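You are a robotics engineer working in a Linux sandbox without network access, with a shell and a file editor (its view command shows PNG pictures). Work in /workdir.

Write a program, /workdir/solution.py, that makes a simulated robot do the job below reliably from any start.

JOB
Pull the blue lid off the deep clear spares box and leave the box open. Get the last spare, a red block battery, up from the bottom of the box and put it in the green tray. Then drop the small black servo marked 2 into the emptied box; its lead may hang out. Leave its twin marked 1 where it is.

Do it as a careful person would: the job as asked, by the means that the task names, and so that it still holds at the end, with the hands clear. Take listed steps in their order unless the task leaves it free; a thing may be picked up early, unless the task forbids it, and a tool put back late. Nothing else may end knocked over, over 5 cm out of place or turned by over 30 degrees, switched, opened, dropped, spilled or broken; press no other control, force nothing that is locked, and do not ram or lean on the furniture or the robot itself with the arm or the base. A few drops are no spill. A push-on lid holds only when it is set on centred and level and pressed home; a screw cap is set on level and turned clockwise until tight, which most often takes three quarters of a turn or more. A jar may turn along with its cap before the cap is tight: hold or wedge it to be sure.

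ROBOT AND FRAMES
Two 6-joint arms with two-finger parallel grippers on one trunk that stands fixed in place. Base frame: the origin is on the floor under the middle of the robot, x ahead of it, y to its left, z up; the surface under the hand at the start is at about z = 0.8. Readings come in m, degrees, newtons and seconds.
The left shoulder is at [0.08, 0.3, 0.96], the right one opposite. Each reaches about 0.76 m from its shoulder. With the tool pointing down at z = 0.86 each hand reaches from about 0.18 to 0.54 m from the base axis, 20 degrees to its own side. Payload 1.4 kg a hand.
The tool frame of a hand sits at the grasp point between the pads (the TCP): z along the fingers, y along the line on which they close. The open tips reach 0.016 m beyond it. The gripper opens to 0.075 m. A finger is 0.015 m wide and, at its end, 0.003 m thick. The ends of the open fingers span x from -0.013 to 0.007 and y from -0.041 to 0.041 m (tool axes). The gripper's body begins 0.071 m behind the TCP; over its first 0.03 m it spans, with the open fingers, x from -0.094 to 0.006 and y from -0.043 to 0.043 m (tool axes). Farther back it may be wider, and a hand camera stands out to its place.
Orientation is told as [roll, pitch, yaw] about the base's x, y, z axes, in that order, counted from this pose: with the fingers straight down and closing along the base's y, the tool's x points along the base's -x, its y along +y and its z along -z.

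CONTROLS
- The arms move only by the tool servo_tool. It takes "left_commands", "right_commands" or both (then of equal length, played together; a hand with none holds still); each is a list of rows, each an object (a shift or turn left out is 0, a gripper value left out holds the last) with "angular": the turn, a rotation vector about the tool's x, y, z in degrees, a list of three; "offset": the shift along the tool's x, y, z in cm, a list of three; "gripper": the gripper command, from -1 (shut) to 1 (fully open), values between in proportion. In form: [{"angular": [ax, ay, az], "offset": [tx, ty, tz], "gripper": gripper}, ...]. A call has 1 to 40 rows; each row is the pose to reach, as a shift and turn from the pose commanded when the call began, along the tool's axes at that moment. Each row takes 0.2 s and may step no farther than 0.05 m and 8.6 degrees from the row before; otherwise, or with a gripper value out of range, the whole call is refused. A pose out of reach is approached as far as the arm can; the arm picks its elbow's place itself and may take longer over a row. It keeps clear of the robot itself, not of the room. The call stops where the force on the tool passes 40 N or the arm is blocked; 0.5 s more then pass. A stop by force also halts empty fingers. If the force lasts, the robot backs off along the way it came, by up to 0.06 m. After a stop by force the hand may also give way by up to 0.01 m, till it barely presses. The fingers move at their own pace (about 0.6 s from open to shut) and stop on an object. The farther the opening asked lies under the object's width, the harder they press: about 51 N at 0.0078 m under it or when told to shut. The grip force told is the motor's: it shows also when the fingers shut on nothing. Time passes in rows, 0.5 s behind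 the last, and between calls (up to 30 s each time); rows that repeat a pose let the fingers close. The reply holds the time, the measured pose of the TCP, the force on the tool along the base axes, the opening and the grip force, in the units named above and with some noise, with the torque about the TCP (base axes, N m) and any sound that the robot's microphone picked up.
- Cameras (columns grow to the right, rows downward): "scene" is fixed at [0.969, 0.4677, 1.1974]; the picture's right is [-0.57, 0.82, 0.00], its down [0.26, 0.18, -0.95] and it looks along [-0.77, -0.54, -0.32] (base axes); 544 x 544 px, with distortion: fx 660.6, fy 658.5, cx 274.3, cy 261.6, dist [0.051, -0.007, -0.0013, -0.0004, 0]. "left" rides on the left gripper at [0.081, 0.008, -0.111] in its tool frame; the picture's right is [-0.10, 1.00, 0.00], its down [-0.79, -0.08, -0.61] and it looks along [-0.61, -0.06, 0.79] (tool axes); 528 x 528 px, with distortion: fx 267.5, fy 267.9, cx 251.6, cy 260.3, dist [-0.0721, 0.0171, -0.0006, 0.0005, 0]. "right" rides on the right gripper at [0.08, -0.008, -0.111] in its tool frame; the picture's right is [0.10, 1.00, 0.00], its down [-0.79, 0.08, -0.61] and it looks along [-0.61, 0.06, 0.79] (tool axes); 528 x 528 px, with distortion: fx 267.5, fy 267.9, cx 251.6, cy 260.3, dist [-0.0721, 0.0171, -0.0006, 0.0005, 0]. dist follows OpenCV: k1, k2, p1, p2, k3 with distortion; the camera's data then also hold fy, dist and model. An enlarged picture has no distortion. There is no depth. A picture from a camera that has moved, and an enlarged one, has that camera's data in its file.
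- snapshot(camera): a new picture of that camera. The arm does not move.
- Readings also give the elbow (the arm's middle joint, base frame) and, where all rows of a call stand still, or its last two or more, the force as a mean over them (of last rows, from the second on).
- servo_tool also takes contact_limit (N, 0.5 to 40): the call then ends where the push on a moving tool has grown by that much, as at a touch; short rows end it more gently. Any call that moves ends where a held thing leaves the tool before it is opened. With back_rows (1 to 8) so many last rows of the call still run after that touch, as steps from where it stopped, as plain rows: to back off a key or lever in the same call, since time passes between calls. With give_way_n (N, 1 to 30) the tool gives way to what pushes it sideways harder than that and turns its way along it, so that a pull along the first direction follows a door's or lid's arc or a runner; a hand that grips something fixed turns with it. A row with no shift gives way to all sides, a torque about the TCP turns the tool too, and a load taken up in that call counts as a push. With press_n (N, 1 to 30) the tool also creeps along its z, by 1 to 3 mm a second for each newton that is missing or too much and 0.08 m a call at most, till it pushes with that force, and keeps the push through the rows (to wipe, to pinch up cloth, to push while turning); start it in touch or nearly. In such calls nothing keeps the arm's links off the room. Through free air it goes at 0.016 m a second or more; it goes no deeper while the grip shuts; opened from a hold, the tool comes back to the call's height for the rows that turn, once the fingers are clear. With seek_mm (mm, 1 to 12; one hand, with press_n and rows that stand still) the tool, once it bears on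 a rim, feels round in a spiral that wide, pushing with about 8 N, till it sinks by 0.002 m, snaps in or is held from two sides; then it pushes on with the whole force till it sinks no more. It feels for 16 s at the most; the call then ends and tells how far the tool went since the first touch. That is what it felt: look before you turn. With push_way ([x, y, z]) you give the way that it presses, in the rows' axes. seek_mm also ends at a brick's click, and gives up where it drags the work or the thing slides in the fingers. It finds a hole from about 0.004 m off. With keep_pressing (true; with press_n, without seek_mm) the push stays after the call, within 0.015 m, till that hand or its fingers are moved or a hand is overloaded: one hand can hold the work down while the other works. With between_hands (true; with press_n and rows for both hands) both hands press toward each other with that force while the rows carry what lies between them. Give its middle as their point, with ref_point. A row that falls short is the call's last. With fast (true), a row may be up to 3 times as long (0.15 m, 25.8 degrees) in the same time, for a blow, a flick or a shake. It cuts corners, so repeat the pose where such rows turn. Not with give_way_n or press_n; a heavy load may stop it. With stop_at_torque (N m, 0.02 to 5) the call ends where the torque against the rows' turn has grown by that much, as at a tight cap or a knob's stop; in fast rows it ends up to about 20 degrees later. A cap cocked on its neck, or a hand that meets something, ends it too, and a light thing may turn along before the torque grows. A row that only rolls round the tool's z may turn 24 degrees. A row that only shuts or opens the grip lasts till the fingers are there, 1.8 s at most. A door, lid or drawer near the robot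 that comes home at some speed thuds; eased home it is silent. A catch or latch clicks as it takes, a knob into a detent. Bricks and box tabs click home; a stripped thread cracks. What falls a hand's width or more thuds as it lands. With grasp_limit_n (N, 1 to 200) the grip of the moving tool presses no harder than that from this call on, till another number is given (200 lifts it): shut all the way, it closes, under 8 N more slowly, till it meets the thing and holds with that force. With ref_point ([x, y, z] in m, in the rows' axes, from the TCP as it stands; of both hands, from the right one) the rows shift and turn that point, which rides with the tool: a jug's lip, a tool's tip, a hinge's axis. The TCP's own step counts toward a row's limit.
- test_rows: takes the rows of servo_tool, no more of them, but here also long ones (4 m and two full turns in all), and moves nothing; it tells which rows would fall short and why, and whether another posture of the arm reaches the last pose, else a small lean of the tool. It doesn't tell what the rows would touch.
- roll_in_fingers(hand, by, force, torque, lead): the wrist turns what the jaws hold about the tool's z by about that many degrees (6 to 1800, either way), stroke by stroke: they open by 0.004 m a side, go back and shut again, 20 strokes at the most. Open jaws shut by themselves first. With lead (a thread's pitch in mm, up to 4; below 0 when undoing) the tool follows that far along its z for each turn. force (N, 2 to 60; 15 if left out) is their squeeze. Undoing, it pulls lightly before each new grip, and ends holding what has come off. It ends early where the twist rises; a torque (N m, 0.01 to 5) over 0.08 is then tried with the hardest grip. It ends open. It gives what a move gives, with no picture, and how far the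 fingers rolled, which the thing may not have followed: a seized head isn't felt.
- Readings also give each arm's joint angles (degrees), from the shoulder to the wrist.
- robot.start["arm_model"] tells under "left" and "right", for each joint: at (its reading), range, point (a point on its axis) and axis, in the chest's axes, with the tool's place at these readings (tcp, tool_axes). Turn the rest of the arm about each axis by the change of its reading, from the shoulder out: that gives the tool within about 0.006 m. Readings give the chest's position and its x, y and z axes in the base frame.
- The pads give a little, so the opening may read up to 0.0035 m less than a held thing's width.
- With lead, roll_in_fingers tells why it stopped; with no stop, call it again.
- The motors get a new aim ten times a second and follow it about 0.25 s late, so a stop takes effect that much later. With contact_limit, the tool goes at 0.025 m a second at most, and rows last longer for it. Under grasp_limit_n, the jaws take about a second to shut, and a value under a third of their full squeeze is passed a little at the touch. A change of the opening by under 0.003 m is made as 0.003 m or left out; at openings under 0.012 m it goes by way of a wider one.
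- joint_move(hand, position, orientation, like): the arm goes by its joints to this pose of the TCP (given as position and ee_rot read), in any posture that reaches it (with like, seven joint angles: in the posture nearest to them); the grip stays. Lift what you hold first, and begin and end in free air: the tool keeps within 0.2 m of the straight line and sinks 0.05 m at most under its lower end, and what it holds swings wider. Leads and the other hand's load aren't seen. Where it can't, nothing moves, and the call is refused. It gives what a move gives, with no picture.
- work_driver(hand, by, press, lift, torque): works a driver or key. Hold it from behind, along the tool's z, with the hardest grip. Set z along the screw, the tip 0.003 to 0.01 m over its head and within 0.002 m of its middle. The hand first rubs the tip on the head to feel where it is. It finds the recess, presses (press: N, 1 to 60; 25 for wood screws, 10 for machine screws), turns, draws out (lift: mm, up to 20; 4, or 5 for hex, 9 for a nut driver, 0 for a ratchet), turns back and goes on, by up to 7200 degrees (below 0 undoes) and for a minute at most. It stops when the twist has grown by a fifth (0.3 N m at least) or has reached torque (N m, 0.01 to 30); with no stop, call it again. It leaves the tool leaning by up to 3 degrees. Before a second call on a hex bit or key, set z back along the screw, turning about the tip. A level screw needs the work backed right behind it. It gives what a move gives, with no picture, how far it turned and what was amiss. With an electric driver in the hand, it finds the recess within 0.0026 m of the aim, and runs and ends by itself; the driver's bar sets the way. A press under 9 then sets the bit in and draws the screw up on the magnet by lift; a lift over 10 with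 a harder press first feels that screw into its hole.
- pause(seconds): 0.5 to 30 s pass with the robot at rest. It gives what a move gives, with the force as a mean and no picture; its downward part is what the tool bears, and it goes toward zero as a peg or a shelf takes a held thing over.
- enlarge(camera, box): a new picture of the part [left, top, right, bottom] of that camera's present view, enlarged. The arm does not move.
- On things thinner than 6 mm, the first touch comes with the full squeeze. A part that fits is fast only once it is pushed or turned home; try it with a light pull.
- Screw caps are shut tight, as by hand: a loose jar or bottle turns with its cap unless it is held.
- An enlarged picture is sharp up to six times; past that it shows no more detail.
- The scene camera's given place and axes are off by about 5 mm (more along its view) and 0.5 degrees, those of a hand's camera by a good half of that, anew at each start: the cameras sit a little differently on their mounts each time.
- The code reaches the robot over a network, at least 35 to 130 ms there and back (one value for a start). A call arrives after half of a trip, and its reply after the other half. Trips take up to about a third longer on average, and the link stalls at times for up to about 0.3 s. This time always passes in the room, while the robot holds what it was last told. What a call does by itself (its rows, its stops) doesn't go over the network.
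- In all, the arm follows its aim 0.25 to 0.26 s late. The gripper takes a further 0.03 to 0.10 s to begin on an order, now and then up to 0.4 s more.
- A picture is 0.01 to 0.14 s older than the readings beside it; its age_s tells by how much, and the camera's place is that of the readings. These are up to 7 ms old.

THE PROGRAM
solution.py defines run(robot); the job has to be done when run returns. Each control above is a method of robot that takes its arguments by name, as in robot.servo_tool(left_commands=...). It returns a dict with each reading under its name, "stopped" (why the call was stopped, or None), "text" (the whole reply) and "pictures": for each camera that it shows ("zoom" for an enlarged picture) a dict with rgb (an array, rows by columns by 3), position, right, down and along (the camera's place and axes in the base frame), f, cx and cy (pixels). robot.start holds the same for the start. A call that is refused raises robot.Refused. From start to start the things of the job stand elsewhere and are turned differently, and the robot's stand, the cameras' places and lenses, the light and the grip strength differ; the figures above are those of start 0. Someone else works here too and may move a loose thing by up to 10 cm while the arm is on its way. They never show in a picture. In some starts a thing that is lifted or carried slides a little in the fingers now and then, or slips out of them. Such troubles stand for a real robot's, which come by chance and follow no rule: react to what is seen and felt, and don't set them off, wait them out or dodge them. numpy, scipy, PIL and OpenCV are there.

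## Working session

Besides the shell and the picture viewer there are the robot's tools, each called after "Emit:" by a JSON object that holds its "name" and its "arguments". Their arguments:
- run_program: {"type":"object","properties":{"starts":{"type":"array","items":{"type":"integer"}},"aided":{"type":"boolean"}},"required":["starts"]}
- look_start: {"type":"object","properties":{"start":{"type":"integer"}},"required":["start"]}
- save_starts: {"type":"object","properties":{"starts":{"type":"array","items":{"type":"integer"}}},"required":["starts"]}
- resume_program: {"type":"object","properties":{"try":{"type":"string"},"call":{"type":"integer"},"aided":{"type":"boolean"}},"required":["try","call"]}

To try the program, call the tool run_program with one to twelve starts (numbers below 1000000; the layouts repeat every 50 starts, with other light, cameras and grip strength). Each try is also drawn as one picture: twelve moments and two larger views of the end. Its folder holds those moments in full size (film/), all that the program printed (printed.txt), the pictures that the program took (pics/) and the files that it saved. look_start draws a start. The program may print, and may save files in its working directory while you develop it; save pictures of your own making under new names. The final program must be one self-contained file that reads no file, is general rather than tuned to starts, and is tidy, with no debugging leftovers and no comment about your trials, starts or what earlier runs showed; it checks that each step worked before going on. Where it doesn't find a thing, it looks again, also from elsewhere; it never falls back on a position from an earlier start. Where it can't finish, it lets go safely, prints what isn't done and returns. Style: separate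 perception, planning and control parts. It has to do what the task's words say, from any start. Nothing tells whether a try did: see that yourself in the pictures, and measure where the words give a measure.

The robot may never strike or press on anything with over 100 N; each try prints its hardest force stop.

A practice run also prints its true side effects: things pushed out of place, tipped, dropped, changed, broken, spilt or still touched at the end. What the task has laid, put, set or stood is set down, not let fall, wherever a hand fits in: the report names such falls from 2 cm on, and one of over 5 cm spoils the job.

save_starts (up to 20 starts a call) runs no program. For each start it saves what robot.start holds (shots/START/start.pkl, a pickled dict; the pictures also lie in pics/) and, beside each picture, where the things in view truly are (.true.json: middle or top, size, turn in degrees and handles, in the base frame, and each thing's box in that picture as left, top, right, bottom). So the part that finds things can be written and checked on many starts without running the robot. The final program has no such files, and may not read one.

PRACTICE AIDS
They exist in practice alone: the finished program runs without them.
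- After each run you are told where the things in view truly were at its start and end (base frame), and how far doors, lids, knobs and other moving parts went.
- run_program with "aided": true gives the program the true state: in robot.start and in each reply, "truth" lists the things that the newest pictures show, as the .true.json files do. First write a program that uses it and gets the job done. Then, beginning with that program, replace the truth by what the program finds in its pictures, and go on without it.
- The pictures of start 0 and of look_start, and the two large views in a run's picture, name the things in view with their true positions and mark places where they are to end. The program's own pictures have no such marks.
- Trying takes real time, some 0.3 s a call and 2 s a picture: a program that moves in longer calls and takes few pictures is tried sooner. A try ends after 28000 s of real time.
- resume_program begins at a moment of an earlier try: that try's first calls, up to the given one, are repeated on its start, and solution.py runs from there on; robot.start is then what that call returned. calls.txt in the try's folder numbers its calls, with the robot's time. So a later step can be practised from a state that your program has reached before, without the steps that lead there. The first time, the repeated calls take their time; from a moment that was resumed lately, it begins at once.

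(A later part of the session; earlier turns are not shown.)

```bash
cd /workdir && cat src/2_perception.py
```

```text
# ======================================================================================
# Perception
# ======================================================================================

WOOD = np.array([163.0, 148.0, 125.0])  # the table's colour in a balanced picture
HAND_FOCUS = 267.0  # misfits are told in pixels of a hand camera
JOINT_SLACK = np.full(6, 0.25)  # what a joint's reading error changes from posture to posture
STEADY, MOVED, MISSED = "steady", "moved", "missed"


class Belief:
    """A joint Gaussian estimate of named groups of unknowns."""

    def __init__(self):
        self.mean, self.covariance, self.index = np.zeros(0), np.zeros((0, 0)), {}

    def __getitem__(self, name):
        return self.mean[self.index[name]]

    def spread(self, name):
        return np.sqrt(np.diag(self.covariance)[self.index[name]])

    def reset(self, name, mean, covariance):
        if name not in self.index:
            self.index[name] = len(self.mean) + np.arange(len(mean))
            self.mean = np.pad(self.mean, (0, len(mean)))
            self.covariance = np.pad(self.covariance, (0, len(mean)))
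        i = self.index[name]
        self.mean[i] = mean
        self.covariance[i, :] = self.covariance[:, i] = 0
        self.covariance[np.ix_(i, i)] = covariance

    def loosen(self, name, spread, keep=1.0):
        i = self.index[name]
        self.mean[i] *= keep
        self.covariance[i, :] *= keep
        self.covariance[:, i] *= keep
        self.covariance[i, i] += np.square(spread)

    def update(self, names, residuals):
        """Takes in residuals in pixels, a function of the named groups; outliers weigh little.

        Returns the residuals that remain and how many variances the estimate had to move.
        """
        i = np.concatenate([self.index[name] for name in names])
        cuts = np.cumsum([len(self.index[name]) for name in names])[:-1]
        prior = self.covariance[np.ix_(i, i)] + 1e-14 * np.eye(len(i))
        root, unit, shift = np.linalg.cholesky(prior), np.eye(len(i)), np.zeros(len(i))

        def misses(at):
            return residuals(*np.split(self.mean[i] + root @ at, cuts))

        for scale in (30, 8, 3, 1.2, 0.8, 0.8, 0.8):
            miss = misses(shift)
            slopes = np.array([misses(shift + 1e-3 * step) - miss for step in unit]).T / 1e-3
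            weight = min(1, 14 / len(miss)) * 5 / scale / (1 + (miss / scale) ** 2)
            information = slopes.T @ (slopes * weight[:, None]) + unit
            shift = shift - np.linalg.solve(information, slopes.T @ (weight * miss) + shift)
        miss, gain = misses(shift), self.covariance[:, i] @ np.linalg.inv(prior)
        self.mean = self.mean + gain @ root @ shift
        self.covariance += gain @ (root @ np.linalg.inv(information) @ root.T - prior) @ gain.T
        return miss, float(shift @ shift)


def sample(image, pixels):
    return ndimage.map_coordinates(image, [pixels[..., 1], pixels[..., 0]], order=1, mode="nearest")


def pinhole(pose, points):
    """Where points lie on the unit image plane of a camera."""
    seen = (np.asarray(points, float) - pose[0]) @ pose[1]
    return seen[..., :2] / np.maximum(seen[..., 2:], 0.005)


def outside_hull(corners, points):
    """Signed distance of flat points from the convex hull of some corners."""
    hull = corners[cv2.convexHull(corners.astype(np.float32), returnPoints=False).ravel()]
    sides = np.roll(hull, -1, axis=0) - hull
    normals = sides[:, ::-1] * [1, -1] / np.maximum(norm(sides), 1e-12)[:, None]
    return (points @ normals.T - np.sum(hull * normals, axis=1)).max(axis=1)


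class View:
    """A picture, its lens, and its camera's pose as a function of some unknowns."""

    def __init__(self, picture, gains, unknowns, place_camera):
        self.rgb = np.clip(picture["rgb"] * gains, 0, 255).astype(np.float32)
        self.size = np.array(self.rgb.shape[1::-1])
        self.focus = np.array([picture["f"], picture.get("fy", picture["f"])])
        self.centre = np.array([picture["cx"], picture["cy"]])
        self.bend = np.zeros(5) if picture.get("dist") is None else np.array(picture["dist"], float)
        self.unknowns, self.place_camera = unknowns, place_camera
        self.pose = None

    def aim(self, belief):
        self.pose = self.place_camera(*[belief[name] for name in self.unknowns])
        return self

    def project(self, points, pose=None):
        x, y = np.moveaxis(np.clip(pinhole(pose or self.pose, points), -2, 2), -1, 0)
        k1, k2, p1, p2, _ = self.bend
        r2 = x * x + y * y
        radial = 1 + k1 * r2 + k2 * r2 * r2
        bent = np.stack([x * radial + 2 * p1 * x * y + p2 * (r2 + 2 * x * x),
                         y * radial + p1 * (r2 + 2 * y * y) + 2 * p2 * x * y], axis=-1)
        return bent * self.focus + self.centre

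    def unbend(self, pixels):
        flat = ((np.asarray(pixels, float) - self.centre) / self.focus).reshape(-1, 1, 2)
        return cv2.undistortPointsIter(flat, np.eye(3), self.bend, None, None, (3, 20, 1e-9))[:, 0]

    def on_level(self, pixels, z):
        """Where the rays through some pixels meet a level plane."""
        rays = np.insert(self.unbend(pixels), 2, 1, axis=1) @ self.pose[1].T
        return self.pose[0] + rays * (z - self.pose[0][2]) / np.minimum(rays[:, 2:], -0.02)

    def holds(self, pixels, border=1):
        return np.all((pixels >= border) & (pixels <= self.size - 1 - border), axis=-1)

    def smooth(self, sigma=0.8):
        return cv2.GaussianBlur(self.rgb, (0, 0), sigma)

    def colours(self):
        """Hue in degrees, saturation from 0 to 1 and value from 0 to 255."""
        return np.moveaxis(cv2.cvtColor(self.smooth(), cv2.COLOR_RGB2HSV), -1, 0)


def told_pose(picture):
    axes = np.array([picture["right"], picture["down"], picture["along"]], float).T
    return np.array(picture["position"], float), Rotation.from_matrix(axes).as_matrix()


def white_balance(picture):
    """Gains that give the table its usual colour in this camera."""
    view = View(picture, 1.0, [], None)
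    table = np.array(combinations(np.arange(0.33, 0.62, 0.01), np.arange(-0.5, 0.5, 0.01), [TABLE])).T
    pixels = view.project(table, told_pose(picture))
    column, row = pixels[view.holds(pixels)].round().astype(int).T
    red, green, blue = colours = view.smooth(1.5)[row, column].T
    brown = (red > 1.08 * blue) & (red < 2.2 * blue) & (red > 0.95 * green) & (green > 50)
    return WOOD / np.median(colours[:, brown], axis=1) if brown.sum() > 100 else np.ones(3)


def camera_seat(picture, hand):
    """A hand camera's pose in tool axes, corrected by where it sees the open fingertips."""
    side = 1 if hand == "left" else -1
    along, right = np.array([-0.6091, -0.0596 * side, 0.7908]), np.array([-0.0975 * side, 0.9952, 0])
    axes = Rotation.from_matrix(np.c_[right, np.cross(along, right), along]).as_matrix()
    position = np.array([0.080, 0.0077 * side, -0.1118])
    view = View(picture, 1.0, [], None)
    brightness = cv2.GaussianBlur(np.log(view.rgb.max(axis=2) + 15), (0, 0), 0.7)
    slope = [cv2.Sobel(brightness, cv2.CV_32F, *order) / 8 for order in ((1, 0), (0, 1))]
    profile = np.array([[0.007, 0.0075, -0.014], [0.007, 0.0028, 0.013], [0.007, 0, 0.013],
                        [-0.0035, 0, 0.013], [-0.0345, 0, -0.014]]) + [0, FULL_OPENING / 2, 0]
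    fingers = {sign: profile * [1, sign, 1] for sign in (-1, 1)}
    tips = np.array([finger[2] for finger in fingers.values()])
    for span, step in ((20, 1.0), (2, 0.2), (0.6, 0.1)):
        shifts = np.array(combinations(*[np.arange(-span, span + step / 2, step)] * 2)).T
        seen = []
        for sign, finger in fingers.items():
            corners, score = view.project(finger, (position, axes)), 0
            for a, b in zip(corners[:-1], corners[1:]):
                count = int(np.ceil(norm(b - a)))
                pixels = a + (b - a) * (np.arange(count)[:, None] + 0.5) / count + shifts[:, None]
                outward = sign * (b - a)[::-1] * [-1, 1] / count
                rise = sum(sample(part, pixels) * share for part, share in zip(slope, outward))
                score = score + np.tanh(rise / 0.3).sum(axis=1)
            seen.append(corners[2] + shifts[np.argmax(score)])
        position = least_squares(lambda at: (view.project(tips, (at, axes)) - seen).ravel(),
                                 position, x_scale=0.001).x
    return position, axes


def patches(mask, least):
    """The connected parts of a mask with at least so many pixels, the largest first."""
    _, labels, stats, _ = cv2.connectedComponentsWithStats(mask.astype(np.uint8))
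    order = 1 + np.argsort(-stats[1:, cv2.CC_STAT_AREA])
    return [labels == i for i in order if stats[i, cv2.CC_STAT_AREA] >= least]


def steepest_fall(strength, pixels, outward):
    """Where an image falls off within one outward step either way of each pixel, and by how much."""
    steps = np.linspace(-1, 1, 17)
    profile = sample(strength, pixels[:, None] + steps[:, None] * outward[:, None])
    fall = np.maximum(-np.diff(profile), 0) ** 3
    shift = fall @ (steps[1:] + steps[:-1]) / 2 / np.maximum(fall.sum(axis=1), 1e-12)
    return pixels + shift[:, None] * outward, profile[:, :8].max(axis=1) - profile[:, -1]


def outward_normals(line):
    """Unit normals of a closed flat line, away from its inside."""
    along = np.roll(line, -1, axis=0) - np.roll(line, 1, axis=0)
    normals = along[:, ::-1] * [1, -1] / np.maximum(norm(along), 1e-12)[:, None]
    return normals * np.sign(np.sum(normals * (line - line.mean(axis=0))))


def edge_near(view, body, line, reach, strength):
    """Like steepest_fall, for a level line in a body's frame and a reach in metres."""
    pixels = view.project(body.to_base(line))
    outside = line + reach * np.insert(outward_normals(line[:, :2]), 2, 0, axis=1)
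    return steepest_fall(strength, pixels, view.project(body.to_base(outside)) - pixels)


@dataclass
class Outline:
    pixels: np.ndarray
    yaw: float = None  # which way the thing points, where its looks tell that


def wooden(hue, sat, value):
    return (hue > 24) & (hue < 52) & (sat > 0.11) & (sat < 0.45) & (value > 55)


def teal(hue, sat, value):
    return (hue > 160) & (hue < 204) & (sat > 0.17) & (value > 35)


def despeckled(mask):
    return cv2.morphologyEx(np.uint8(mask), cv2.MORPH_OPEN, np.ones((3, 3))) > 0


def filled(patch):
    """The convex hull of a patch."""
    patch = np.uint8(patch)
    return cv2.fillConvexPoly(patch, cv2.convexHull(cv2.findNonZero(patch)), 1) > 0


def hue_patches(view, low, high):
    hue, sat, value = view.colours()
    return patches(despeckled((hue > low) & (hue < high) & (sat > 0.28) & (value > 18)), 1500)[:3]


def patch_outlines(view, found, channels):
    """Outlines of patches that stand out in a mix of channels, but for where something black may hide them."""
    _, sat, value = view.colours()
    strength, hidden = view.rgb @ np.float32(channels), np.float32((value < 80) & (sat < 0.24))
    outlines = []
    for patch in found:
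        line = max(cv2.findContours(np.uint8(patch), cv2.RETR_EXTERNAL, cv2.CHAIN_APPROX_NONE)[0], key=len)[:, 0]
        line = ndimage.gaussian_filter1d(line.astype(float), 2.0, axis=0, mode="wrap")
        line, outward = line[::3], 4 * outward_normals(line)[::3]
        free = view.holds(line + outward) & (sample(hidden, line + outward) < 0.5)
        if free.sum() >= 15:
            outlines.append(Outline(steepest_fall(strength, line, outward)[0][free]))
    return outlines


def lid_outlines(view):
    return patch_outlines(view, hue_patches(view, 200, 240), (-1, 0, 1))


def tray_outlines(view):
    return patch_outlines(view, hue_patches(view, 100, 176), (-1, 1, 0))


def battery_outlines(view):
    """Convex outlines round red patches and the paler red beside them, as seen through the box."""
    red, green, blue = np.moveaxis(np.log(view.smooth(1.2) + 8), -1, 0)
    redness = red - green - 0.45 * (green - blue)
    reddish, hulls = despeckled(redness > 0.11), []
    for patch in patches(despeckled(redness > 0.3), 120)[:4]:
        if not any(hull[patch].any() for hull in hulls):
            patch = ndimage.binary_propagation(patch, mask=reddish)
            near = ndimage.distance_transform_edt(~patch) < 0.3 * np.sqrt(patch.sum())
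            hulls.append(filled(ndimage.binary_propagation(near & reddish, mask=reddish)))
    return patch_outlines(view, hulls, (1, -1, 0))


def red_spots(view):
    return [view.on_level(outline.pixels, TABLE + 0.02).mean(axis=0) for outline in battery_outlines(view)]


BOX_RIM = ring(BOX.half, BOX.radius, BOX.height - 0.002)


def box_outlines(view):
    """The rim of the clear box, inside which the table looks paler than around it."""
    red, green, blue = np.moveaxis(view.smooth(0.7) + 8, -1, 0)
    paleness = np.log(blue / red)
    plain = np.float32((paleness < 0.15) & (paleness > -0.7) & (green < 1.15 * red) & (green > 55))
    corner, cell = np.array([0.15, -0.55]), 0.002
    spots = np.insert(np.moveaxis(np.indices((300, 550)), 0, -1) * cell + corner, 2, TABLE + BOX_RIM[0, 2], axis=-1)
    pixels = view.project(spots)
    usable = ndimage.binary_erosion(view.holds(pixels) & (sample(plain, pixels) > 0.99), iterations=2)
    slope = np.stack(np.gradient(cv2.GaussianBlur(sample(paleness, pixels), (0, 0), 1.0)), axis=-1)
    slope = np.float32(slope / np.hypot(norm(slope), 0.012)[..., None] * usable[..., None])
    rim, reach, best = subdivided(ring(BOX.half, BOX.radius, BOX_RIM[0, 2], 2), 12), 48, (0.0, None)
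    rim -= np.insert(outward_normals(rim[:, :2]), 2, 0, axis=1) * BOX.beside(rim)[:, None]
    for yaw in range(0, 180, 4):
        line = (rim @ turn("z", yaw).T)[:, :2]
        template = np.zeros((2 * reach + 1, 2 * reach + 1, 2), np.float32)
        np.add.at(template, tuple(np.round(line / cell + reach).astype(int).T), -outward_normals(line) / len(line))
        scores = cv2.matchTemplate(slope, template, cv2.TM_CCORR)
        middle = (np.array(np.unravel_index(np.argmax(scores), scores.shape)) + reach) * cell + corner
        best = max(best, (scores.max(), [*middle, TABLE, yaw, 0, 0]), key=lambda entry: entry[0])
    note(f"box score {best[0]:.2f}")  # DEV
    if best[0] < 0.33:
        return []
    edge, fall = edge_near(view, Body(BOX, best[1]), rim, 0.005, paleness)
    sure = view.holds(edge, 4) & (fall > 0.04) & (sample(cv2.erode(plain, np.ones((7, 7))), edge) > 0.99)
    return [Outline(edge[sure], best[1][3])] if sure.sum() >= 15 else []


# A servo's label in the servo's frame; its first part is a white field with the number.
LABEL_HALF, LABEL_MIDDLE, NUMBER_FIELD = (0.0109, 0.0049), np.array([0.0003, 0.0015, SERVO.height]), 0.008
LABEL = ring(LABEL_HALF, 0.0, 0.0, 1) + LABEL_MIDDLE
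NUMBER_STROKES = {  # in millimetres from the middle of the field
    1: [[(-2.0, 2.1), (0.25, 3.1), (0.25, -3.0)], [(-2.0, -3.1), (2.1, -3.1)]],
    2: [[(-1.9, 1.6), (-1.5, 2.6), (-0.1, 3.05), (1.3, 2.6), (1.7, 1.45), (1.2, 0.3), (-0.7, -1.3),
< truncated lines 312-331 >
...= turn("z", np.arange(0, 180, 1.0))[:, :2, 0]
    low, high = (normals @ corners.T).min(axis=1) - 0.3, (normals @ corners.T).max(axis=1) + 0.3
    sine = np.abs(normals @ (normals[:, ::-1] * [1, -1]).T)
    pair = list(np.unravel_index(np.argmin(np.outer(high - low, high - low) / (sine + 1e-9)), sine.shape))
    frame = np.linalg.inv(normals[pair])
    return frame @ (high + low)[pair] / 2, (frame * (high - low)[pair] / 2).T


def read_number(image, to_pixels):
    """How well the white field of a label matches each number."""
    down, right = np.indices((57, 47)) - np.array([28, 23])[:, None, None]
    field = np.stack([right, -down], axis=-1) * 0.0002 + [NUMBER_FIELD / 2 - LABEL_HALF[0], 0]
    field, scores = sample(image, to_pixels(field)), {}
    for number, strokes in NUMBER_STROKES.items():
        drawing = np.full((43, 33), 255, np.uint8)
        lines = [np.int32(np.round(np.array(stroke) * [5, -5] + [16, 21])) for stroke in strokes]
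        cv2.polylines(drawing, lines, False, 0, 6)
        template = cv2.GaussianBlur(np.float32(drawing), (0, 0), 1.5)
        scores[number] = float(cv2.matchTemplate(field, template, cv2.TM_CCOEFF_NORMED).max())
    return scores


def label_maps(pixels):
    """The four ways in which a label can lie on a teal patch, as maps from label to picture."""
    middle, (first, second) = parallelogram(pixels)
    second = second * -np.sign(np.linalg.det([first, second]))
    teal_middle, teal_half = np.array([NUMBER_FIELD / 2, 0]), np.array(LABEL_HALF) - [NUMBER_FIELD / 2, 0]
    for sides in ([first, second], [second, -first], [-first, -second], [-second, first]):
        yield partial(lambda frame, points: middle + (points - teal_middle) / teal_half @ frame, np.array(sides))


def label_outlines(view, number):
    """The outline of the servo label that bears a number."""
    red, green, blue = np.moveaxis(view.smooth(1.0), -1, 0)
    line, outlines = subdivided(LABEL - LABEL_MIDDLE, 14)[:, :2], []
    for pixels in teal_patches(view):
        scores, to_pixels = max([(read_number(green, to_pixels), to_pixels) for to_pixels in label_maps(pixels)],
                                key=lambda reading: max(reading[0].values()))
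        note(f"label {pixels.mean(0).round()} {scores[1]:.2f} {scores[2]:.2f}")  # DEV
        if scores[number] < max(0.65, scores[3 - number] + 0.15):
            continue
        guess = to_pixels(line), to_pixels(line + 0.0012 * outward_normals(line)) - to_pixels(line)
        edge = np.where(line[:, :1] < NUMBER_FIELD - LABEL_HALF[0],
                        steepest_fall(blue, *guess)[0], steepest_fall(green + blue - 2 * red, *guess)[0])
        start, end = view.on_level(to_pixels(np.array([[0, 0], [0.01, 0]])), TABLE + SERVO.height)
        if view.holds(edge, 4).all():
            outlines.append(Outline(edge, bearing(end - start)))
    return outlines


def case_patches(view):
    """Black patches about as big as a servo's case, each with its spot on the table."""
    hue, sat, value = view.colours()
    dark = 0.55 * np.median(np.r_[value[wooden(hue, sat, value)], WOOD[0]])
    case = ((value < dark) & (sat < 0.4)) | teal(hue, sat, value)
    metre = view.focus[0] / (1.15 * (view.pose[0][2] - TABLE))
    for operation, radius in ((cv2.MORPH_CLOSE, 0.0018), (cv2.MORPH_OPEN, 0.0035)):
        disc = cv2.getStructuringElement(cv2.MORPH_ELLIPSE, (2 * int(radius * metre) + 1,) * 2)
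        case = cv2.morphologyEx(np.uint8(case), operation, disc)
    found = []
    for patch in patches(case, 40):
        pixels = np.argwhere(patch)[:, ::-1]
        spots = view.on_level(pixels, TABLE + 0.01)
        sides = cv2.minAreaRect(np.float32(spots[:, :2]))[1]
        if 0.01 < min(sides) and 0.017 < max(sides) < 0.055 and view.holds(pixels).all():
            found.append((filled(patch), spots.mean(axis=0)))
    return found


def servo_spots(view):
    labels = [view.on_level(pixels, TABLE + SERVO.height).mean(axis=0) for pixels in teal_patches(view)]
    return labels + [spot for _, spot in case_patches(view)]


class Posture:
    """A way in which a thing may rest, with the points whose outline shows in pictures."""

    def __init__(self, shape, rise=0.0, rise_spread=0.0003, lean_spread=0.1, marks=None, roughness=1.0):
        self.shape, self.base, self.roughness = shape, TABLE + rise, roughness
        self.marks = shape.hull() if marks is None else marks
        self.spread = np.array([0.05, 0.05, rise_spread, 40, lean_spread, lean_spread])


LID_SHUT = Posture(LID, LID_SEAT)
LID_LYING = Posture(LID)
LID_ASKEW = Posture(LID, 0.035, 0.025, 20.0)
BOX_STANDING = Posture(BOX, marks=BOX_RIM, roughness=1.5)
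SERVO_LYING = Posture(SERVO, marks=LABEL)
SERVO_ASKEW = Posture(SERVO, 0.004, 0.008, 20.0, LABEL)
SERVO_TUMBLED = [Posture(shape, 0.001, 0.002, roughness=3.0) for shape in SERVO_CASES]


class World:
    """What is known of the things on the table and of the errors in the robot's readings."""

    OUTLINES = {"lid": lid_outlines, "tray": tray_outlines, "box": box_outlines, "battery": battery_outlines,
                "servo": partial(label_outlines, number=2), "twin": partial(label_outlines, number=1)}
    CLUES = {"battery": red_spots, "servo": servo_spots}

    def __init__(self, start, kinematics):
        pictures = start["pictures"]
        self.kinematics = kinematics
        self.gains = {camera: white_balance(picture) for camera, picture in pictures.items()}
        self.seats = {hand: camera_seat(pictures[hand], hand) for hand in kinematics}
        self.postures = {"lid": [LID_SHUT], "tray": [Posture(TRAY)], "box": [BOX_STANDING],
                         "battery": [Posture(shape, 0.003, 0.0015) for shape in BATTERY_SHAPES],
                         "servo": [SERVO_LYING, SERVO_ASKEW], "twin": [SERVO_LYING]}
        self.known, self.hints, self.looked_from, self.wide_views = {}, {}, {}, []
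        self.belief = Belief()
        self.belief.reset("scene", np.zeros(6), np.diag(np.square([0.005] * 3 + [0.5] * 3)))
        sag = np.array([0, 3, -4, 4, 0, 0])
        for hand in kinematics:
            errors = np.diag(np.square([1, 1, 1.2, 1.2, 2, 4])) + np.outer(sag, sag)
            self.belief.reset(hand, np.zeros(6), errors)
            self.belief.reset(hand + " slack", np.zeros(6), np.diag(JOINT_SLACK ** 2))

    def offsets(self, hand):
        """What has to be added to an arm's joint readings."""
        return self.belief[hand] + self.belief[hand + " slack"]

    def body(self, name):
        body = Body(self.known[name].shape, self.belief[name])
        return body.upright() if self.known[name] is SERVO_ASKEW else body

    def bodies(self, *left_out):
        return [self.body(name) for name in self.known if name not in left_out]

    def whereabouts(self, name):
        """Where a thing is believed to be or was last let go of, if anywhere."""
        return self.body(name).middle if name in self.known else self.hints.get(name)

    def lose(self, name, spot):
        """Gives up a thing's place; it is to be looked for below a spot."""
        self.known.pop(name, None)
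        self.hints[name] = np.array([*spot[:2], TABLE + 0.02])

    def expect(self, name, posture, place):
        """Believes a thing to be about where it has been left."""
        self.known[name] = posture
        spread = np.minimum(posture.spread, [0.008, 0.008, 1, 5, 90, 90])
        self.belief.reset(name, [*place[:2], posture.base, place[3], 0, 0], np.diag(spread ** 2))

    def touched(self, name):
        """Allows for a thing having been pushed; the servo may even have rolled over."""
        self.belief.loosen(name, [0.006, 0.006, 0, 4, 0, 0])
        if name == "servo":
            self.lose(name, self.body(name).middle)

    def scene_view(self, picture):
        position, axes = told_pose(picture)

        def place_camera(error):
            return position + error[:3], from_rotation_vector(error[3:]) @ axes

        return View(picture, self.gains["scene"], ["scene"], place_camera).aim(self.belief)

    def hand_view(self, picture, hand, joints):
        """The view of a picture taken at these joint readings."""
        way = norm(joints - self.looked_from.get(hand, joints))
        keep = np.exp(-way / 60) * (0.9 if way > 0.1 else 1)
        self.belief.loosen(hand + " slack", JOINT_SLACK * np.sqrt(1 - keep ** 2), keep)
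        self.looked_from[hand] = joints

        def place_camera(offsets, slack):
            position, axes = self.kinematics[hand].forward(joints + offsets + slack)
            return position + axes @ self.seats[hand][0], axes @ self.seats[hand][1]

        return View(picture, self.gains[hand], [hand, hand + " slack"], place_camera).aim(self.belief)

    def close_ups(self, view, name):
        """The parts of a picture worth enlarging for a small thing, the likeliest first."""
        spots = self.CLUES[name](view.aim(self.belief))
        hint = self.whereabouts(name)
        if hint is not None:
            spots = [hint] + sorted(spots, key=lambda spot: norm(spot - hint))
        taken = []
        for spot in spots:
            pixel = view.project(spot)
            if view.holds(pixel) and all(norm(spot - other) > 0.015 for other in taken) and len(taken) < 5:
                taken.append(spot)
                half = np.clip(0.05 * HAND_FOCUS / norm(spot - view.pose[0]), 44, 130)
                middle = np.clip(pixel, half, view.size - half)
                yield [*middle - half, *middle + half]

    def sight(self, view, name):
        """Looks for a thing in a view, and tells whether it is where it was believed to be."""
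        outcome = self._match(view, name, self.OUTLINES[name](view.aim(self.belief)), self.postures[name])
        if outcome == MISSED and name == "servo" and self._servo_may_hide_its_label():
            outcome = self._match(view, name, self._stray_cases(view), SERVO_TUMBLED)
        return outcome

    def _servo_may_hide_its_label(self):
        return "servo" in self.hints and self.known.get("servo") in [None, *SERVO_TUMBLED]

    def _stray_cases(self, view):
        """Outlines of black cases near the spot where the servo was lost, where there was none before."""
        clutter, vessels, strays = Clutter(self), [self.body("tray"), self.body("box")], []
        for patch, spot in case_patches(view):
            away = norm(spot - self.hints["servo"])
            free = clutter.beside(spot[None]) > 0.008 or any(vessel.beside(spot) < 0 for vessel in vessels)
            if away < (0.12 if free else 0.025):
                strays.append(patch)
        return patch_outlines(view, strays, (0, -1, 0))

    def _match(self, view, name, outlines, postures):
        if self.known.get(name) in postures:
            fits = [self._fit(view, name, self.known[name], copy.deepcopy(self.belief), outline, 0.2)
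                    for outline in outlines]
            if self._adopt(name, fits):
                return STEADY
        fits = [self._fit(view, name, posture, belief, outline, 0.55)
                for outline in outlines for posture in postures
                for belief in self._guesses(view, name, posture, outline)]
        return MOVED if self._adopt(name, fits) else MISSED

    def _guesses(self, view, name, posture, outline):
        """Beliefs that put a thing roughly where an outline is."""
        spots = view.on_level(outline.pixels, posture.base + posture.marks[:, 2].mean())
        middle, sides, yaw = cv2.minAreaRect(np.float32(spots[:, :2]))
        length, _, height = np.ptp(posture.marks, axis=0)
        if 0.5 * length < max(sides) < 1.5 * length + 2.5 * height:
            ways = yaw + np.arange(0, 180, 45) if outline.yaw is None else np.array([outline.yaw])
            if name in self.known and posture.marks is not LABEL:
                ways = self.body(name).yaw + wrap(ways - self.body(name).yaw, 180)
            for way in ways:
                belief = copy.deepcopy(self.belief)
                belief.reset(name, [*middle, posture.base, way, 0, 0], np.diag(posture.spread ** 2))
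                yield belief

    @staticmethod
    def _fit(view, name, posture, belief, outline, least_share):
        """Fits a thing to an outline; gives a cost, which is infinite for a bad fit."""
        points, names = view.unbend(outline.pixels), view.unknowns + [name]
        scale = HAND_FOCUS / posture.roughness

        def silhouette(*values):
            return pinhole(view.place_camera(*values[:-1]), Body(posture.shape, values[-1]).to_base(posture.marks))

        misses, surprise = belief.update(names, lambda *at: outside_hull(silhouette(*at), points) * scale)
        misfit = np.percentile(np.abs(misses), 60)
        middle = silhouette(*[belief[group] for group in names]).mean(axis=0)
        share = len(np.unique(bearing(points[np.abs(misses) < 1] - middle) // 22.5)) / 16
        good = misfit < 0.75 and surprise < 45 and share > least_share
        if good or least_share < 0.5: note(f"fit {name} {view.unknowns[0]} n={len(points)} misfit={misfit:.2f} surprise={surprise:.1f} share={share:.2f} h={posture.shape.height} {belief[name].round(4)}")  # DEV
        doubt = 5 * (posture.spread[4] > 1)
        return (30 * misfit + surprise + doubt - 20 * share if good else np.inf), posture, belief

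    def _adopt(self, name, fits):
        cost, posture, belief = min(fits, key=lambda fit: fit[0], default=(np.inf, None, None))
        if np.isfinite(cost):
            if name in self.known and norm(belief[name][:3] - self.belief[name][:3]) > 0.012: note(f"SHIFT {name} {self.belief[name].round(3)} -> {belief[name].round(3)}")  # DEV
            self.known[name], self.belief = posture, belief
        return np.isfinite(cost)


class Clutter:
    """A map of where the table has not been seen bare; low things may lie there."""

    CORNER, CELL, CELLS, HEIGHT = np.array([0.1, -0.65]), 0.004, (190, 325), 0.016

    def __init__(self, world):
        cells = np.moveaxis(np.indices(self.CELLS), 0, -1) * self.CELL + self.CORNER
        spots = np.insert(cells, 2, TABLE, axis=-1)
        self.bare = np.zeros(self.CELLS, bool)
        for view in world.wide_views:
            wood = np.float32(wooden(*view.aim(world.belief).colours()))
            pixels, rays = view.project(spots), spots - view.pose[0]
            steep = -rays[..., 2] > 0.35 * norm(rays)
            self.bare |= steep & view.holds(pixels) & (sample(wood, pixels) > 0.9)
        specks = ~self.bare & ~ndimage.binary_opening(~self.bare, np.ones((1, 2))) \
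            & ~ndimage.binary_opening(~self.bare, np.ones((2, 1)))
        self.bare |= specks
        self.room = (ndimage.distance_transform_edt(np.pad(self.bare, 1))[1:-1, 1:-1]
                     - ndimage.distance_transform_edt(~self.bare)) * self.CELL

    def beside(self, points):
        return sample(self.room.T, (points[..., :2] - self.CORNER) / self.CELL)

    def distance(self, points):
        return np.maximum(self.beside(points), points[..., 2] - TABLE - self.HEIGHT)
```

```bash
cd /workdir && cat src/3_planning.py
```

```text
# ======================================================================================
# Planning
# ======================================================================================

PINCH_OPENING = 0.03
HOLD_TILT, HOLD_HEIGHT = -36, 0.0185  # the holding hand leans in under the end of the lid
HOLD_READY, HOLD_HOME = 0.1, 0.061  # its distance from the box's middle, before and in the hold


class Setback(Exception):
    """A step has not gone as planned; it may be tried again after a new look."""


@dataclass
class Grasp:
    """How a hand takes a thing."""

    hand: str
    pose: tuple  # in the thing's own frame
    opening: float  # on the way in and out
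    widths: tuple  # the least and the most that the shut fingers should read


@dataclass
class Load:
    """A thing in a hand."""

    name: str
    body: Body  # as it was before it was taken
    grasp: Grasp

    def skin(self):
        """Its edges in tool axes."""
        return (self.body.shape.skin() - self.grasp.pose[0]) @ self.grasp.pose[1]

    def held_at(self, pose):
        axes = pose[1] @ self.grasp.pose[1].T
        return Body(self.body.shape, [*pose[0] - axes @ self.grasp.pose[0],
                                      *Rotation.from_matrix(axes).as_euler("ZYX", degrees=True)])


def pick(poses, index):
    return poses[0][index], poses[1][index]


def cheapest(costs, what):
    if not np.isfinite(costs).any():
        raise Setback(f"found no way to {what}")
    return int(np.argmin(costs))


def shortfall(room, least, ample):
    """A cost that rises from 0 at ample room to 1 at the least, and is infinite below that."""
    return np.where(room < least, np.inf, np.clip((ample - room) / (ample - least), 0, None) ** 2)


def clearance(points, obstacles):
    """The least distance of each set of points from any of the obstacles."""
    return np.min([obstacle.distance(points).min(axis=-1) for obstacle in obstacles + [ROBOT_BAR]], axis=0)


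def room_within(vessel, points):
    """How far each set of points keeps inside the walls of a vessel or above its rim."""
    own = vessel.to_own(points)
    return np.maximum(-vessel.shape.beside(own) - vessel.shape.wall, own[..., 2] - vessel.shape.height).min(axis=-1)


def headroom(points):
    return points[..., 2].min(axis=-1) - TABLE


def lifted_over(poses, points, level):
    """The poses, each raised as far as it takes to keep some tool points above a level."""
    sunk = np.maximum(level - carried(poses, points)[..., 2].min(axis=-1), 0)
    return shifted(poses, sunk[..., None] * UP)


def descent(poses, points):
    """What some tool points pass through on their way straight down to the poses."""
    return np.concatenate([carried(poses, points) + z * UP for z in (0, 0.012, 0.025, 0.04)], axis=-2)


class Planner:
    """Chooses poses and ways from what the world holds."""

    def __init__(self, world):
        self.world, self.kinematics = world, world.kinematics

    def strain(self, hand, poses):
        """The cost of coming near the joint limits, in truth or by the readings."""
        arm, belief = self.kinematics[hand], self.world.belief
        joints, (low, high) = arm.solve(poses), arm.limits.T.copy()
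        low[2] = arm.straight_elbow + 6
        room = np.min([np.minimum(at - low, high - at) for at in (joints, joints - belief[hand])], axis=0)
        return shortfall(room - np.minimum(1.5 * belief.spread(hand), 8) * [1, 1, 0, 1, 1, 1], 3, 30).sum(axis=-1)

    def parking(self, hand):
        side = self.kinematics[hand].side
        return np.array([0.33, 0.42 * side, TABLE + 0.17]), attitude(20 * side, 10)

    def route(self, hand, start, goal, shell):
        """Joint angles from one posture to another, raised at the shoulder to clear everything."""
        arm, obstacles = self.kinematics[hand], self.world.bodies()
        steps = int(np.ceil(max(np.abs(goal - start).max() / 3, 8)))
        share = np.linspace(0, 1, steps + 1)
        direct = start + share[:, None] * (goal - start)
        arch = np.sin(np.pi * share)[:, None] ** 0.5 * [0, 1, 0, 0, 0, 0]
        for lift in range(0, 42, 2):
            points = carried(arm.forward(direct - lift * arch), shell)
            room = np.minimum(clearance(points, obstacles), headroom(points) - Clutter.HEIGHT)
            wanted = np.minimum(room[0] + 0.1 * share, room[-1] + 0.1 * (1 - share)) - 0.002
            if np.all(room >= np.minimum(wanted, 0.025)):
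                return (direct - lift * arch)[1:]
        raise Setback(f"found no free way for the {hand} arm")

    def viewpoint(self, hand, target, distance, swing=0, slant=25):
        """A pose that shows a target clear of the fingers.

        If it can, the camera looks at that slant from straight down, and swung by so much
        from the arm's own direction.
        """
        toward = bearing(target - self.kinematics[hand].base)
        turned, tilt, reach = combinations(np.arange(-60, 61, 10), np.arange(-15, 51, 5), (1, 1.2, 1.5, 1.9))
        axes = attitude(toward + turned, tilt)
        sight = turn("y", -13) @ UP * (distance * reach)[:, None]
        poses = target - rotate(axes, sight + self.world.seats[hand][0]), axes
        points = carried(poses, hand_points(hand, FULL_OPENING))
        room = np.minimum(clearance(points, self.world.bodies()), headroom(points) - 0.02)
        costs = (self.strain(hand, poses) + shortfall(room, 0.03, 0.05) + 3 * (reach - 1)
                 + ((turned - swing) / 40) ** 2 + ((tilt + 13 - slant) / 25) ** 2)
        return pick(poses, cheapest(costs, f"look with the {hand} hand"))

    @staticmethod
    def hold(lid, end, distance, height=HOLD_HEIGHT):
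        """The pose of the hand that takes the box by one end, low down where it is narrow."""
        position = lid.to_base([end * distance, 0, 0]) * [1, 1, 0] + (TABLE + height) * UP
        return position, attitude(bearing(end * lid.axes[:, 0]), HOLD_TILT)

    @staticmethod
    def release(hold):
        """The way out of the hold: swinging upright about their tips, the fingers ease the box out."""
        outward = -hold[1][:, 2] * [1, 1, 0]
        swing, back, up = [np.interp(np.arange(1, 23), (0, 12, 22), values)
                           for values in ((0, 24, 24), (0, 0.008, 0.05), (0, 0, 0.004))]
        tips = carried(hold, FINGERTIP[None]) + back[:, None] * outward / norm(outward) + up[:, None] * UP
        axes = hold[1] @ turn("y", -swing)
        return tips - axes @ FINGERTIP, axes

    @staticmethod
    def pinch(hand, spot, heading, tilt):
        """The grasp whose fingers stand on the lid, astride its rim at a spot."""
        axes = attitude(heading, tilt)
        depth = -(finger_points(0) @ axes.T)[:, 2].min()
        return Grasp(hand, (np.array([*spot, LID_RECESS + depth]), axes), PINCH_OPENING, (0.007, 0.016))

    def pinch_cost(self, grasp, obstacles):
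        pose = self.world.body("lid").pose_to_base(grasp.pose)
        points = carried(pose, hand_points(grasp.hand, grasp.opening))
        room = min(clearance(points, obstacles), headroom(points))
        return self.strain(grasp.hand, pose) + self.strain(grasp.hand, shifted(pose, 0.03 * UP)) + shortfall(room, 0.002, 0.02)

    def lid_pull(self):
        """Which hand holds which end of the shut box, and how the other one pinches the lid."""
        lid, others = self.world.body("lid"), self.world.bodies("lid", "box", "battery")
        options, costs = [], []
        for (holder, puller), end, side, tilt in product((HANDS, HANDS[::-1]), (-1, 1), (-1, 1), (44, 48, 52, 56)):
            hold, ready = self.hold(lid, end, HOLD_HOME), self.hold(lid, end, HOLD_READY)
            room = clearance(carried(ready, hand_points(holder, FULL_OPENING)), others)
            crossed = end * lid.axes[1, 0] * self.kinematics[holder].side < -0.3
            pinch = self.pinch(puller, (end * 0.005, side * LID_RIM[1]), 90 - 90 * end, tilt)
            options.append((holder, end, pinch))
            costs.append(self.strain(holder, hold) + self.strain(holder, ready) + self.pinch_cost(pinch, others)
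                         + shortfall(room, 0.003, 0.02) + ((tilt - 48) / 12) ** 2 + (np.inf if crossed else 0))
        return options[cheapest(costs, "hold the box and pinch its lid")]

    def loose_lid_pinch(self):
        """The pinch, anywhere round the rim, that lifts a lid which rests loose."""
        obstacles, grasps, costs = self.world.bodies("lid"), [], []
        sides = [((x, y), 0) for x in (-0.035, 0, 0.035) for y in (-LID_RIM[1], LID_RIM[1])]
        ends = [((x, 0), 90) for x in (-LID_RIM[0], LID_RIM[0])]
        for hand, (spot, along), way, tilt in product(HANDS, sides + ends, (0, 180), range(-12, 61, 12)):
            grasps.append(self.pinch(hand, spot, along + way, tilt))
            costs.append(self.pinch_cost(grasps[-1], obstacles) + ((tilt - 40) / 40) ** 2 + 8 * abs(spot[0]))
        note(f"loose pinch costs {np.sort(costs)[:4]} {grasps[np.argmin(costs)]}")  # DEV
        return grasps[cheapest(costs, "pinch the loose lid")]

    def lid_rest(self, load, avoid):
        """The pose that lays the lid on bare table, well away from the given spots."""
        lid, hand, pose = load.body, load.grasp.hand, load.grasp.pose
        clutter, obstacles = Clutter(self.world), self.world.bodies("lid")
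        x, y, swing = combinations(np.arange(0.25, 0.62, 0.02), np.arange(-0.54, 0.55, 0.02), np.arange(-180, 180, 30))
        keep = clutter.beside(np.c_[x, y]) > LID.half[1]
        if not keep.any():
            raise Setback("found no bare table for the lid")
        spots, axes = np.c_[x, y, 0 * x + TABLE][keep], turn("z", lid.yaw + swing[keep])
        poses = spots + axes @ pose[0], axes @ pose[1]
        edge = carried((spots, axes), LID.skin())
        hand_room = clearance(carried(poses, hand_points(hand, PINCH_OPENING)), obstacles + [clutter])
        costs = (self.strain(hand, poses) + shortfall(clutter.beside(edge).min(axis=1), 0.004, 0.03)
                 + 2 * shortfall(clearance(edge, obstacles), 0.015, 0.07) + shortfall(hand_room, 0.005, 0.03)
                 + sum(3 * shortfall(norm(spots - spot), 0.1, 0.25) for spot in avoid)
                 + 1.5 * norm(spots - lid.position) + (swing[keep] / 120) ** 2)
        return pick(poses, cheapest(costs, "lay the lid down"))

    def tray_rests(self, grasp):
        """Poses that stand a grasped thing in the middle of the tray, and their costs."""
        hand, pose, axes = grasp.hand, grasp.pose, turn("z", np.arange(0, 360, 10))
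        poses = self.world.body("tray").to_base([0, 0, TRAY.floor]) + axes @ pose[0], axes @ pose[1]
        points = carried(poses, hand_points(hand, grasp.opening))
        room = np.minimum(clearance(points, self.world.bodies("battery")) + 0.002,
                          headroom(carried(poses, camera_points(hand))) - Clutter.HEIGHT)
        return poses, self.strain(hand, poses) + self.strain(hand, shifted(poses, 0.04 * UP)) + shortfall(room, 0, 0.012)

    def tray_rest(self, load):
        poses, costs = self.tray_rests(load.grasp)
        return pick(poses, cheapest(costs, "reach into the tray"))

    def battery_grasp(self):
        """The grasp that gets the battery from where it is and also suits the tray.

        Close to a wall, the fingers may stand off centre and lean away from it.
        """
        battery, box, obstacles = self.world.body("battery"), self.world.body("box"), self.world.bodies("battery")
        half, height = battery.shape.half, battery.shape.height
        along, aside, depth, tilt, lean = combinations((-0.4, 0, 0.4), (-1, 0, 1), (0.012, 0.018),
                                                       np.arange(0, 56, 5), (-14, 0, 14))
        grasps, costs = [], []
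        for hand, quarter, margin in product(HANDS, range(4), (0.02, 0.01)):
            width, heading = 2 * half[1 - quarter % 2], turn("z", battery.yaw + 90 * quarter)
            axes = heading @ turn("x", lean) @ attitude(0, tilt)
            pads = battery.to_base(np.c_[along * half[0], 0 * along, height - depth]) \
                + np.outer(aside * (margin / 2 - 0.003), heading[:, 1])
            poses = lifted_over((pads - axes @ PAD, axes), finger_points(width + margin), battery.position[2] + 0.003)
            cost = (self.strain(hand, poses) + self.strain(hand, shifted(poses, 0.07 * UP)) + 4 * along ** 2
                    + 0.8 * aside ** 2 + (lean / 12) ** 2 + (tilt / 70) ** 2 + (width / 0.04) ** 4
                    + 100 * (0.02 - margin) + 40 * (0.018 - depth))
            poses, cost = pick(poses, np.isfinite(cost)), cost[np.isfinite(cost)]
            room = clearance(descent(poses, hand_points(hand, width + margin)), obstacles)
            if box.beside(battery.middle) < 0:
                room = np.minimum(room, room_within(box, descent(poses, finger_points(width + margin))))
            cost += 4 * shortfall(room, -0.007, 0.008)
            for best in np.argsort(cost)[:6]:
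                grasps.append(Grasp(hand, battery.pose_to_own(pick(poses, best)), width + margin,
                                    (width - 0.007, width + 0.005)))
                costs.append(cost[best] + self.tray_rests(grasps[-1])[1].min())
        note(f"battery costs {np.sort(costs)[:3]} {grasps[np.argmin(costs)].pose[0]} z {grasps[np.argmin(costs)].pose[1][:, 2]}")  # DEV
        return grasps[cheapest(costs, "take the battery")]

    def servo_grasp(self):
        """The grasp across the servo's case; it is narrow where the fingers can keep beside the shaft."""
        servo, obstacles, clutter = self.world.body("servo"), self.world.bodies("servo"), Clutter(self.world)
        labelled, level = servo.shape is SERVO, servo.position[2] + max(0.001, servo.shape.height - 0.014)
        grasps, costs = [], []
        for hand, narrow in product(HANDS, (True, False) if labelled else (False,)):
            opening, spot = (0.038, servo.to_base([-0.004, 0, 0])) if narrow else (0.048, servo.position)
            swing, tilt, roll = combinations(np.arange(-40, 41, 4), np.arange(0, 63, 2), np.arange(-90, 91, 4))
            axes = attitude(bearing(servo.position - self.kinematics[hand].base) + swing, tilt, roll)
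            skew = wrap(bearing(axes[:, :, 1]) - servo.yaw - 90, 180 if labelled else 90)
            slope = np.degrees(np.arcsin(axes[:, 2, 1]))
            keep = (np.abs(skew) < 20) & (np.abs(slope) < 20)
            if narrow:
                keep &= axes[:, :, 1] @ servo.axes[:, 1] > 0
            if not keep.any():
                continue
            axes, skew, slope, tilt, tips = axes[keep], skew[keep], slope[keep], tilt[keep], finger_points(opening)
            poses = lifted_over((spot - axes @ FINGERTIP, axes), tips, level)
            rest = carried(poses, hand_points(hand, opening)[len(tips):])
            cost = (self.strain(hand, poses) + 0.5 * self.strain(hand, shifted(poses, 0.03 * UP))
                    + shortfall(clearance(carried(poses, tips), obstacles), -0.004, 0.008)
                    + shortfall(np.minimum(clearance(rest, obstacles + [clutter]), headroom(rest)), -0.003, 0.015)
                    + (skew / 15) ** 2 + (slope / 15) ** 2 + (tilt / 60) ** 2 + 100 * opening)
            best = np.argmin(cost)
            grasps.append(Grasp(hand, servo.pose_to_own(pick(poses, best)), opening, (0.008, 0.035)))
            costs.append(cost[best])
            note(f"servo grasp {hand} {opening} cost {cost[best]:.2f} tilt {tilt[best]} skew {skew[best]:.0f} slope {slope[best]:.0f} q {self.kinematics[hand].solve(pick(poses, best)).round(0)}")  # DEV
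        return grasps[cheapest(costs, "take the servo")]

    def box_drop(self, load):
        """The pose that holds a load just over the floor of the box."""
        box, hand, skin = self.world.body("box"), load.grasp.hand, load.skin()
        along, across, fall, heading, tilt = combinations(
            np.arange(-0.03, 0.031, 0.015), (-0.008, 0, 0.008), (0.006, 0.016), np.arange(-90, 91, 15), np.arange(0, 56, 5))
        axes, shell = attitude(heading, tilt), np.vstack([hand_points(hand, load.grasp.opening), skin])
        spots = box.to_base(np.c_[along, across, 0 * along])
        poses = lifted_over((spots - axes @ skin.mean(axis=0), axes), shell, TABLE + BOX.floor + fall)
        walls = Body(replace(BOX, floor=-1.0), box.place)
        room = np.minimum(clearance(descent(poses, shell), self.world.bodies("box") + [walls]),
                          room_within(box, descent(poses, np.vstack([finger_points(load.grasp.opening), skin]))))
        costs = (self.strain(hand, poses) + self.strain(hand, shifted(poses, 0.05 * UP))
                 + 3 * shortfall(room, -0.002, 0.012) + (along / 0.05) ** 2 + 30 * fall)
        best = cheapest(costs, "reach into the box")
        note(f"box drop cost {costs[best]:.2f} along {along[best]:.3f} {across[best]:.3f} fall {fall[best]} heading {heading[best]} tilt {tilt[best]} room {room[best]:.4f}")  # DEV
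        return pick(poses, best)
```

```bash
cd /workdir && cat src/4_control.py
```

```text
# ======================================================================================
# Control
# ======================================================================================

DEAD_BAND = np.array([0.22, 0.8, 0.45, 0.35, 0.35, 0.38])  # how far each joint trails its aim
EMPTY = 0.004  # fingers that shut farther than this hold nothing
CLEAR_HEIGHT = 0.11  # over the table, from which a hand may set out in any direction


class Link:
    """The robot, with the readings of its latest reply."""

    def __init__(self, robot):
        self.robot, self.readings, self.sounds = robot, robot.start, []

    def move(self, **arguments):
        self.readings = self.robot.servo_tool(**arguments)
        self.sounds += [line for line in self.readings["text"].splitlines() if "heard" in line]
        return self.readings

    def has_heard(self, sound):
        return any(sound in line for line in self.sounds)

    def snapshot(self, camera):
        return self.robot.snapshot(camera=camera)["pictures"][camera]

    def enlarge(self, camera, box):
        return self.robot.enlarge(camera=camera, box=[int(side) for side in box])["pictures"]["zoom"]


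class Arm:
    """Moves one hand to true poses, making up for reading errors and joint friction."""

    def __init__(self, link, world, hand):
        self.link, self.world, self.hand = link, world, hand
        self.kinematics = world.kinematics[hand]
        self.aim = self.read_pose()
        self.bands = np.array([DEAD_BAND, DEAD_BAND])  # for rising and for falling angles

    def read(self, name):
        return self.link.readings[f"{self.hand}_{name}"]

    def read_pose(self):
        axes = Rotation.from_euler("xyz", self.read("ee_rot"), degrees=True).as_matrix()
        return np.array(self.read("position")), axes @ FINGERS_DOWN

    def read_joints(self):
        return self.kinematics.fit(np.array(self.read("joint angles"))[JOINTS], self.read_pose())

    def joints(self):
        return self.read_joints() + self.world.offsets(self.hand)

    def pose(self):
        return self.kinematics.forward(self.joints())

    def command(self, poses, opening=None):
        """Plays poses as the robot reads them, in as many rows and calls as that takes."""
        rows, last = [], self.aim
        for pose in zip(*poses):
            size = max(norm(pose[0] - last[0]) / 0.04, norm(rotation_vector(last[1].T @ pose[1])) / 7)
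            rows += zip(*straight_path(last, pose, int(size) + 1))
            last = pose
        grip = {} if opening is None else {"gripper": float(np.clip(2 * opening / FULL_OPENING - 1, -1, 1))}
        while rows:
            position, axes = self.aim
            turns = rotation_vector(axes.T @ np.array([pose[1] for pose in rows[:40]]))
            count = max(1, int(np.cumprod(norm(turns) < 90).sum()))
            commands = [{"offset": (100 * (pose[0] - position) @ axes).tolist(), "angular": swing.tolist(), **grip}
                        for pose, swing in zip(rows[:count], turns)]
            stopped = self.link.move(**{self.hand + "_commands": commands})["stopped"]
            note(self.status(), 2)  # DEV
            if stopped:
                self.aim = self.read_pose()
                raise Setback(f"the {self.hand} arm has {stopped}")
            self.aim, rows = rows[count - 1], rows[count:]

    def status(self):  # DEV
        p, R = self.pose()  # DEV
        heard = [l for l in self.link.readings['text'].split('\n') if 'heard' in l]  # DEV
        return f"{self.link.readings['time']:.1f} {self.hand[0]} {p.round(4)} F={self.read('force')} op={self.read('opening')} gf={self.read('gripper_force')} q={self.read_joints().round(0)} {self.link.readings['stopped'] or ''} {heard or ''}"  # DEV
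        # DEV
    def follow(self, path, opening=None):
        """Goes through true joint angles, each aim leading by its joint's dead band."""
        reached, way, aims = self.joints(), np.zeros(6), []
        for joints in path:
            moves = np.abs(joints - reached) > 0.04
            way, reached = np.where(moves, np.sign(joints - reached), way), np.where(moves, joints, reached)
            aims.append(joints - self.world.offsets(self.hand) + way * np.where(way > 0, *self.bands))
        aims = np.array(aims + aims[-1:])
        aims[:, 2] = np.maximum(aims[:, 2], self.kinematics.straight_elbow + 4)
        self.command(self.kinematics.forward(aims), opening)
        stretched = aims[-1, 2] < self.kinematics.straight_elbow + 30
        if not stretched and norm(self.pose()[0] - self.kinematics.forward(path[-1])[0]) < 0.005:
            lag = np.clip((aims[-1] - self.read_joints()) * way, 0, 2 * DEAD_BAND)
            self.bands += 0.3 * (lag - self.bands) * [way > 0, way < 0]

    def line(self, pose, step=0.02):
        start = self.pose()
        size = max(norm(pose[0] - start[0]), norm(rotation_vector(start[1].T @ pose[1])) / 250)
        self.follow(self.kinematics.reach(straight_path(start, pose, int(size / step) + 1)))

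    def settle(self, pose):
        """Goes to a pose in free air, and corrects the remaining miss."""
        for _ in range(3):
            self.line(pose)
            if norm(self.pose()[0] - pose[0]) < 0.0012:
                break

    def descend(self, pose):
        """Comes down to a pose, and aims a little lower while friction leaves the hand above it."""
        self.line(pose, 0.003)
        if norm(self.pose()[0] - pose[0]) > 0.015:
            raise Setback(f"something is in the way of the {self.hand} hand")
        for _ in range(2):
            above = self.pose()[0][2] - pose[0][2]
            if above > 0.001:
                self.nudge(-min(above, 0.005) * UP)

    def nudge(self, shift, rows=2):
        """Shifts the aim, wherever the hand has got to; what holds the hand back is pushed on."""
        self.command(straight_path(self.aim, shifted(self.aim, shift), rows))

    def grip(self, opening):
        self.command(straight_path(self.aim, self.aim, 6), opening)
        return self.read("opening")

    def relax(self):
        """Stops pushing: aims at where the hand has got to."""
        self.follow([self.joints()])


class Hands:
    """Both arms and what they carry."""

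    def __init__(self, link, world, planner):
        self.world, self.planner = world, planner
        self.arms = {hand: Arm(link, world, hand) for hand in HANDS}
        self.loads, self.parked = {}, set()

    def __getitem__(self, hand):
        return self.arms[hand]

    def holder_of(self, name):
        return next((hand for hand, load in self.loads.items() if load.name == name), None)

    def travel(self, hand, pose, opening=FULL_OPENING):
        """Goes to a pose clear of everything; an empty hand sets its opening on the way."""
        arm, load = self[hand], self.loads.get(hand)
        if load:
            shell, opening = np.vstack([hand_points(hand, arm.read("opening")), load.skin()]), None
        else:
            shell = hand_points(hand, max(opening, arm.read("opening")))
        self.parked.discard(hand)
        arm.follow(self.planner.route(hand, arm.joints(), arm.kinematics.reach(pose), shell), opening)
        self.check_load(hand)

    def make_way_for(self, hand):
        for other in set(HANDS) - {hand} - self.parked:
            self.travel(other, self.planner.parking(other))
            self.parked.add(other)

    def rise_to(self, hand, height):
        """Takes a hand straight up until it is so high over the table."""
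        pose = self[hand].pose()
        if pose[0][2] < TABLE + height:
            self[hand].line(shifted(pose, (TABLE + height - pose[0][2]) * UP), 0.008)
        self.check_load(hand)

    def shut_on(self, name, grasp):
        width = self[grasp.hand].grip(0)
        if not grasp.widths[0] < width < grasp.widths[1]:
            self[grasp.hand].grip(grasp.opening)
            self.world.touched(name)
            raise Setback(f"the fingers have missed the {name}")

    def take_up(self, name, grasp, pose=None):
        """Counts a thing as part of the hand that has shut on it, at a pose in the thing's frame."""
        body = self.world.body(name)
        pose = pose or body.pose_to_own(self[grasp.hand].pose())
        self.loads[grasp.hand] = Load(name, body, replace(grasp, pose=pose))
        self.world.lose(name, body.middle)

    def check_load(self, hand):
        if hand in self.loads and self[hand].read("opening") < EMPTY:
            load = self.loads.pop(hand)
            self.world.lose(load.name, load.held_at(self[hand].pose()).middle)
            raise Setback(f"the {load.name} has slipped out of the {hand} hand")

    def lower(self, hand, pose, press):
        """Brings the load straight down to a pose, and aims so far beyond it."""
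        arm = self[hand]
        arm.line(shifted(pose, 0.012 * UP), 0.006)
        self.check_load(hand)
        arm.line(shifted(pose, -press * UP), 0.003)
        self.check_load(hand)

    def let_go(self, hand):
        """Opens the fingers and withdraws upward; gives the load as it should have been left."""
        load = self.loads.pop(hand)
        body = load.held_at(self[hand].pose())
        self.world.lose(load.name, body.middle)
        self[hand].grip(load.grasp.opening)
        self.rise_to(hand, CLEAR_HEIGHT)
        return body

    def recover(self):
        """Brings both hands up into free air after a setback, with their loads held fast."""
        for hand in HANDS:
            if hand in self.loads:
                self[hand].grip(0)
            with suppress(Setback):
                self.rise_to(hand, CLEAR_HEIGHT)
```

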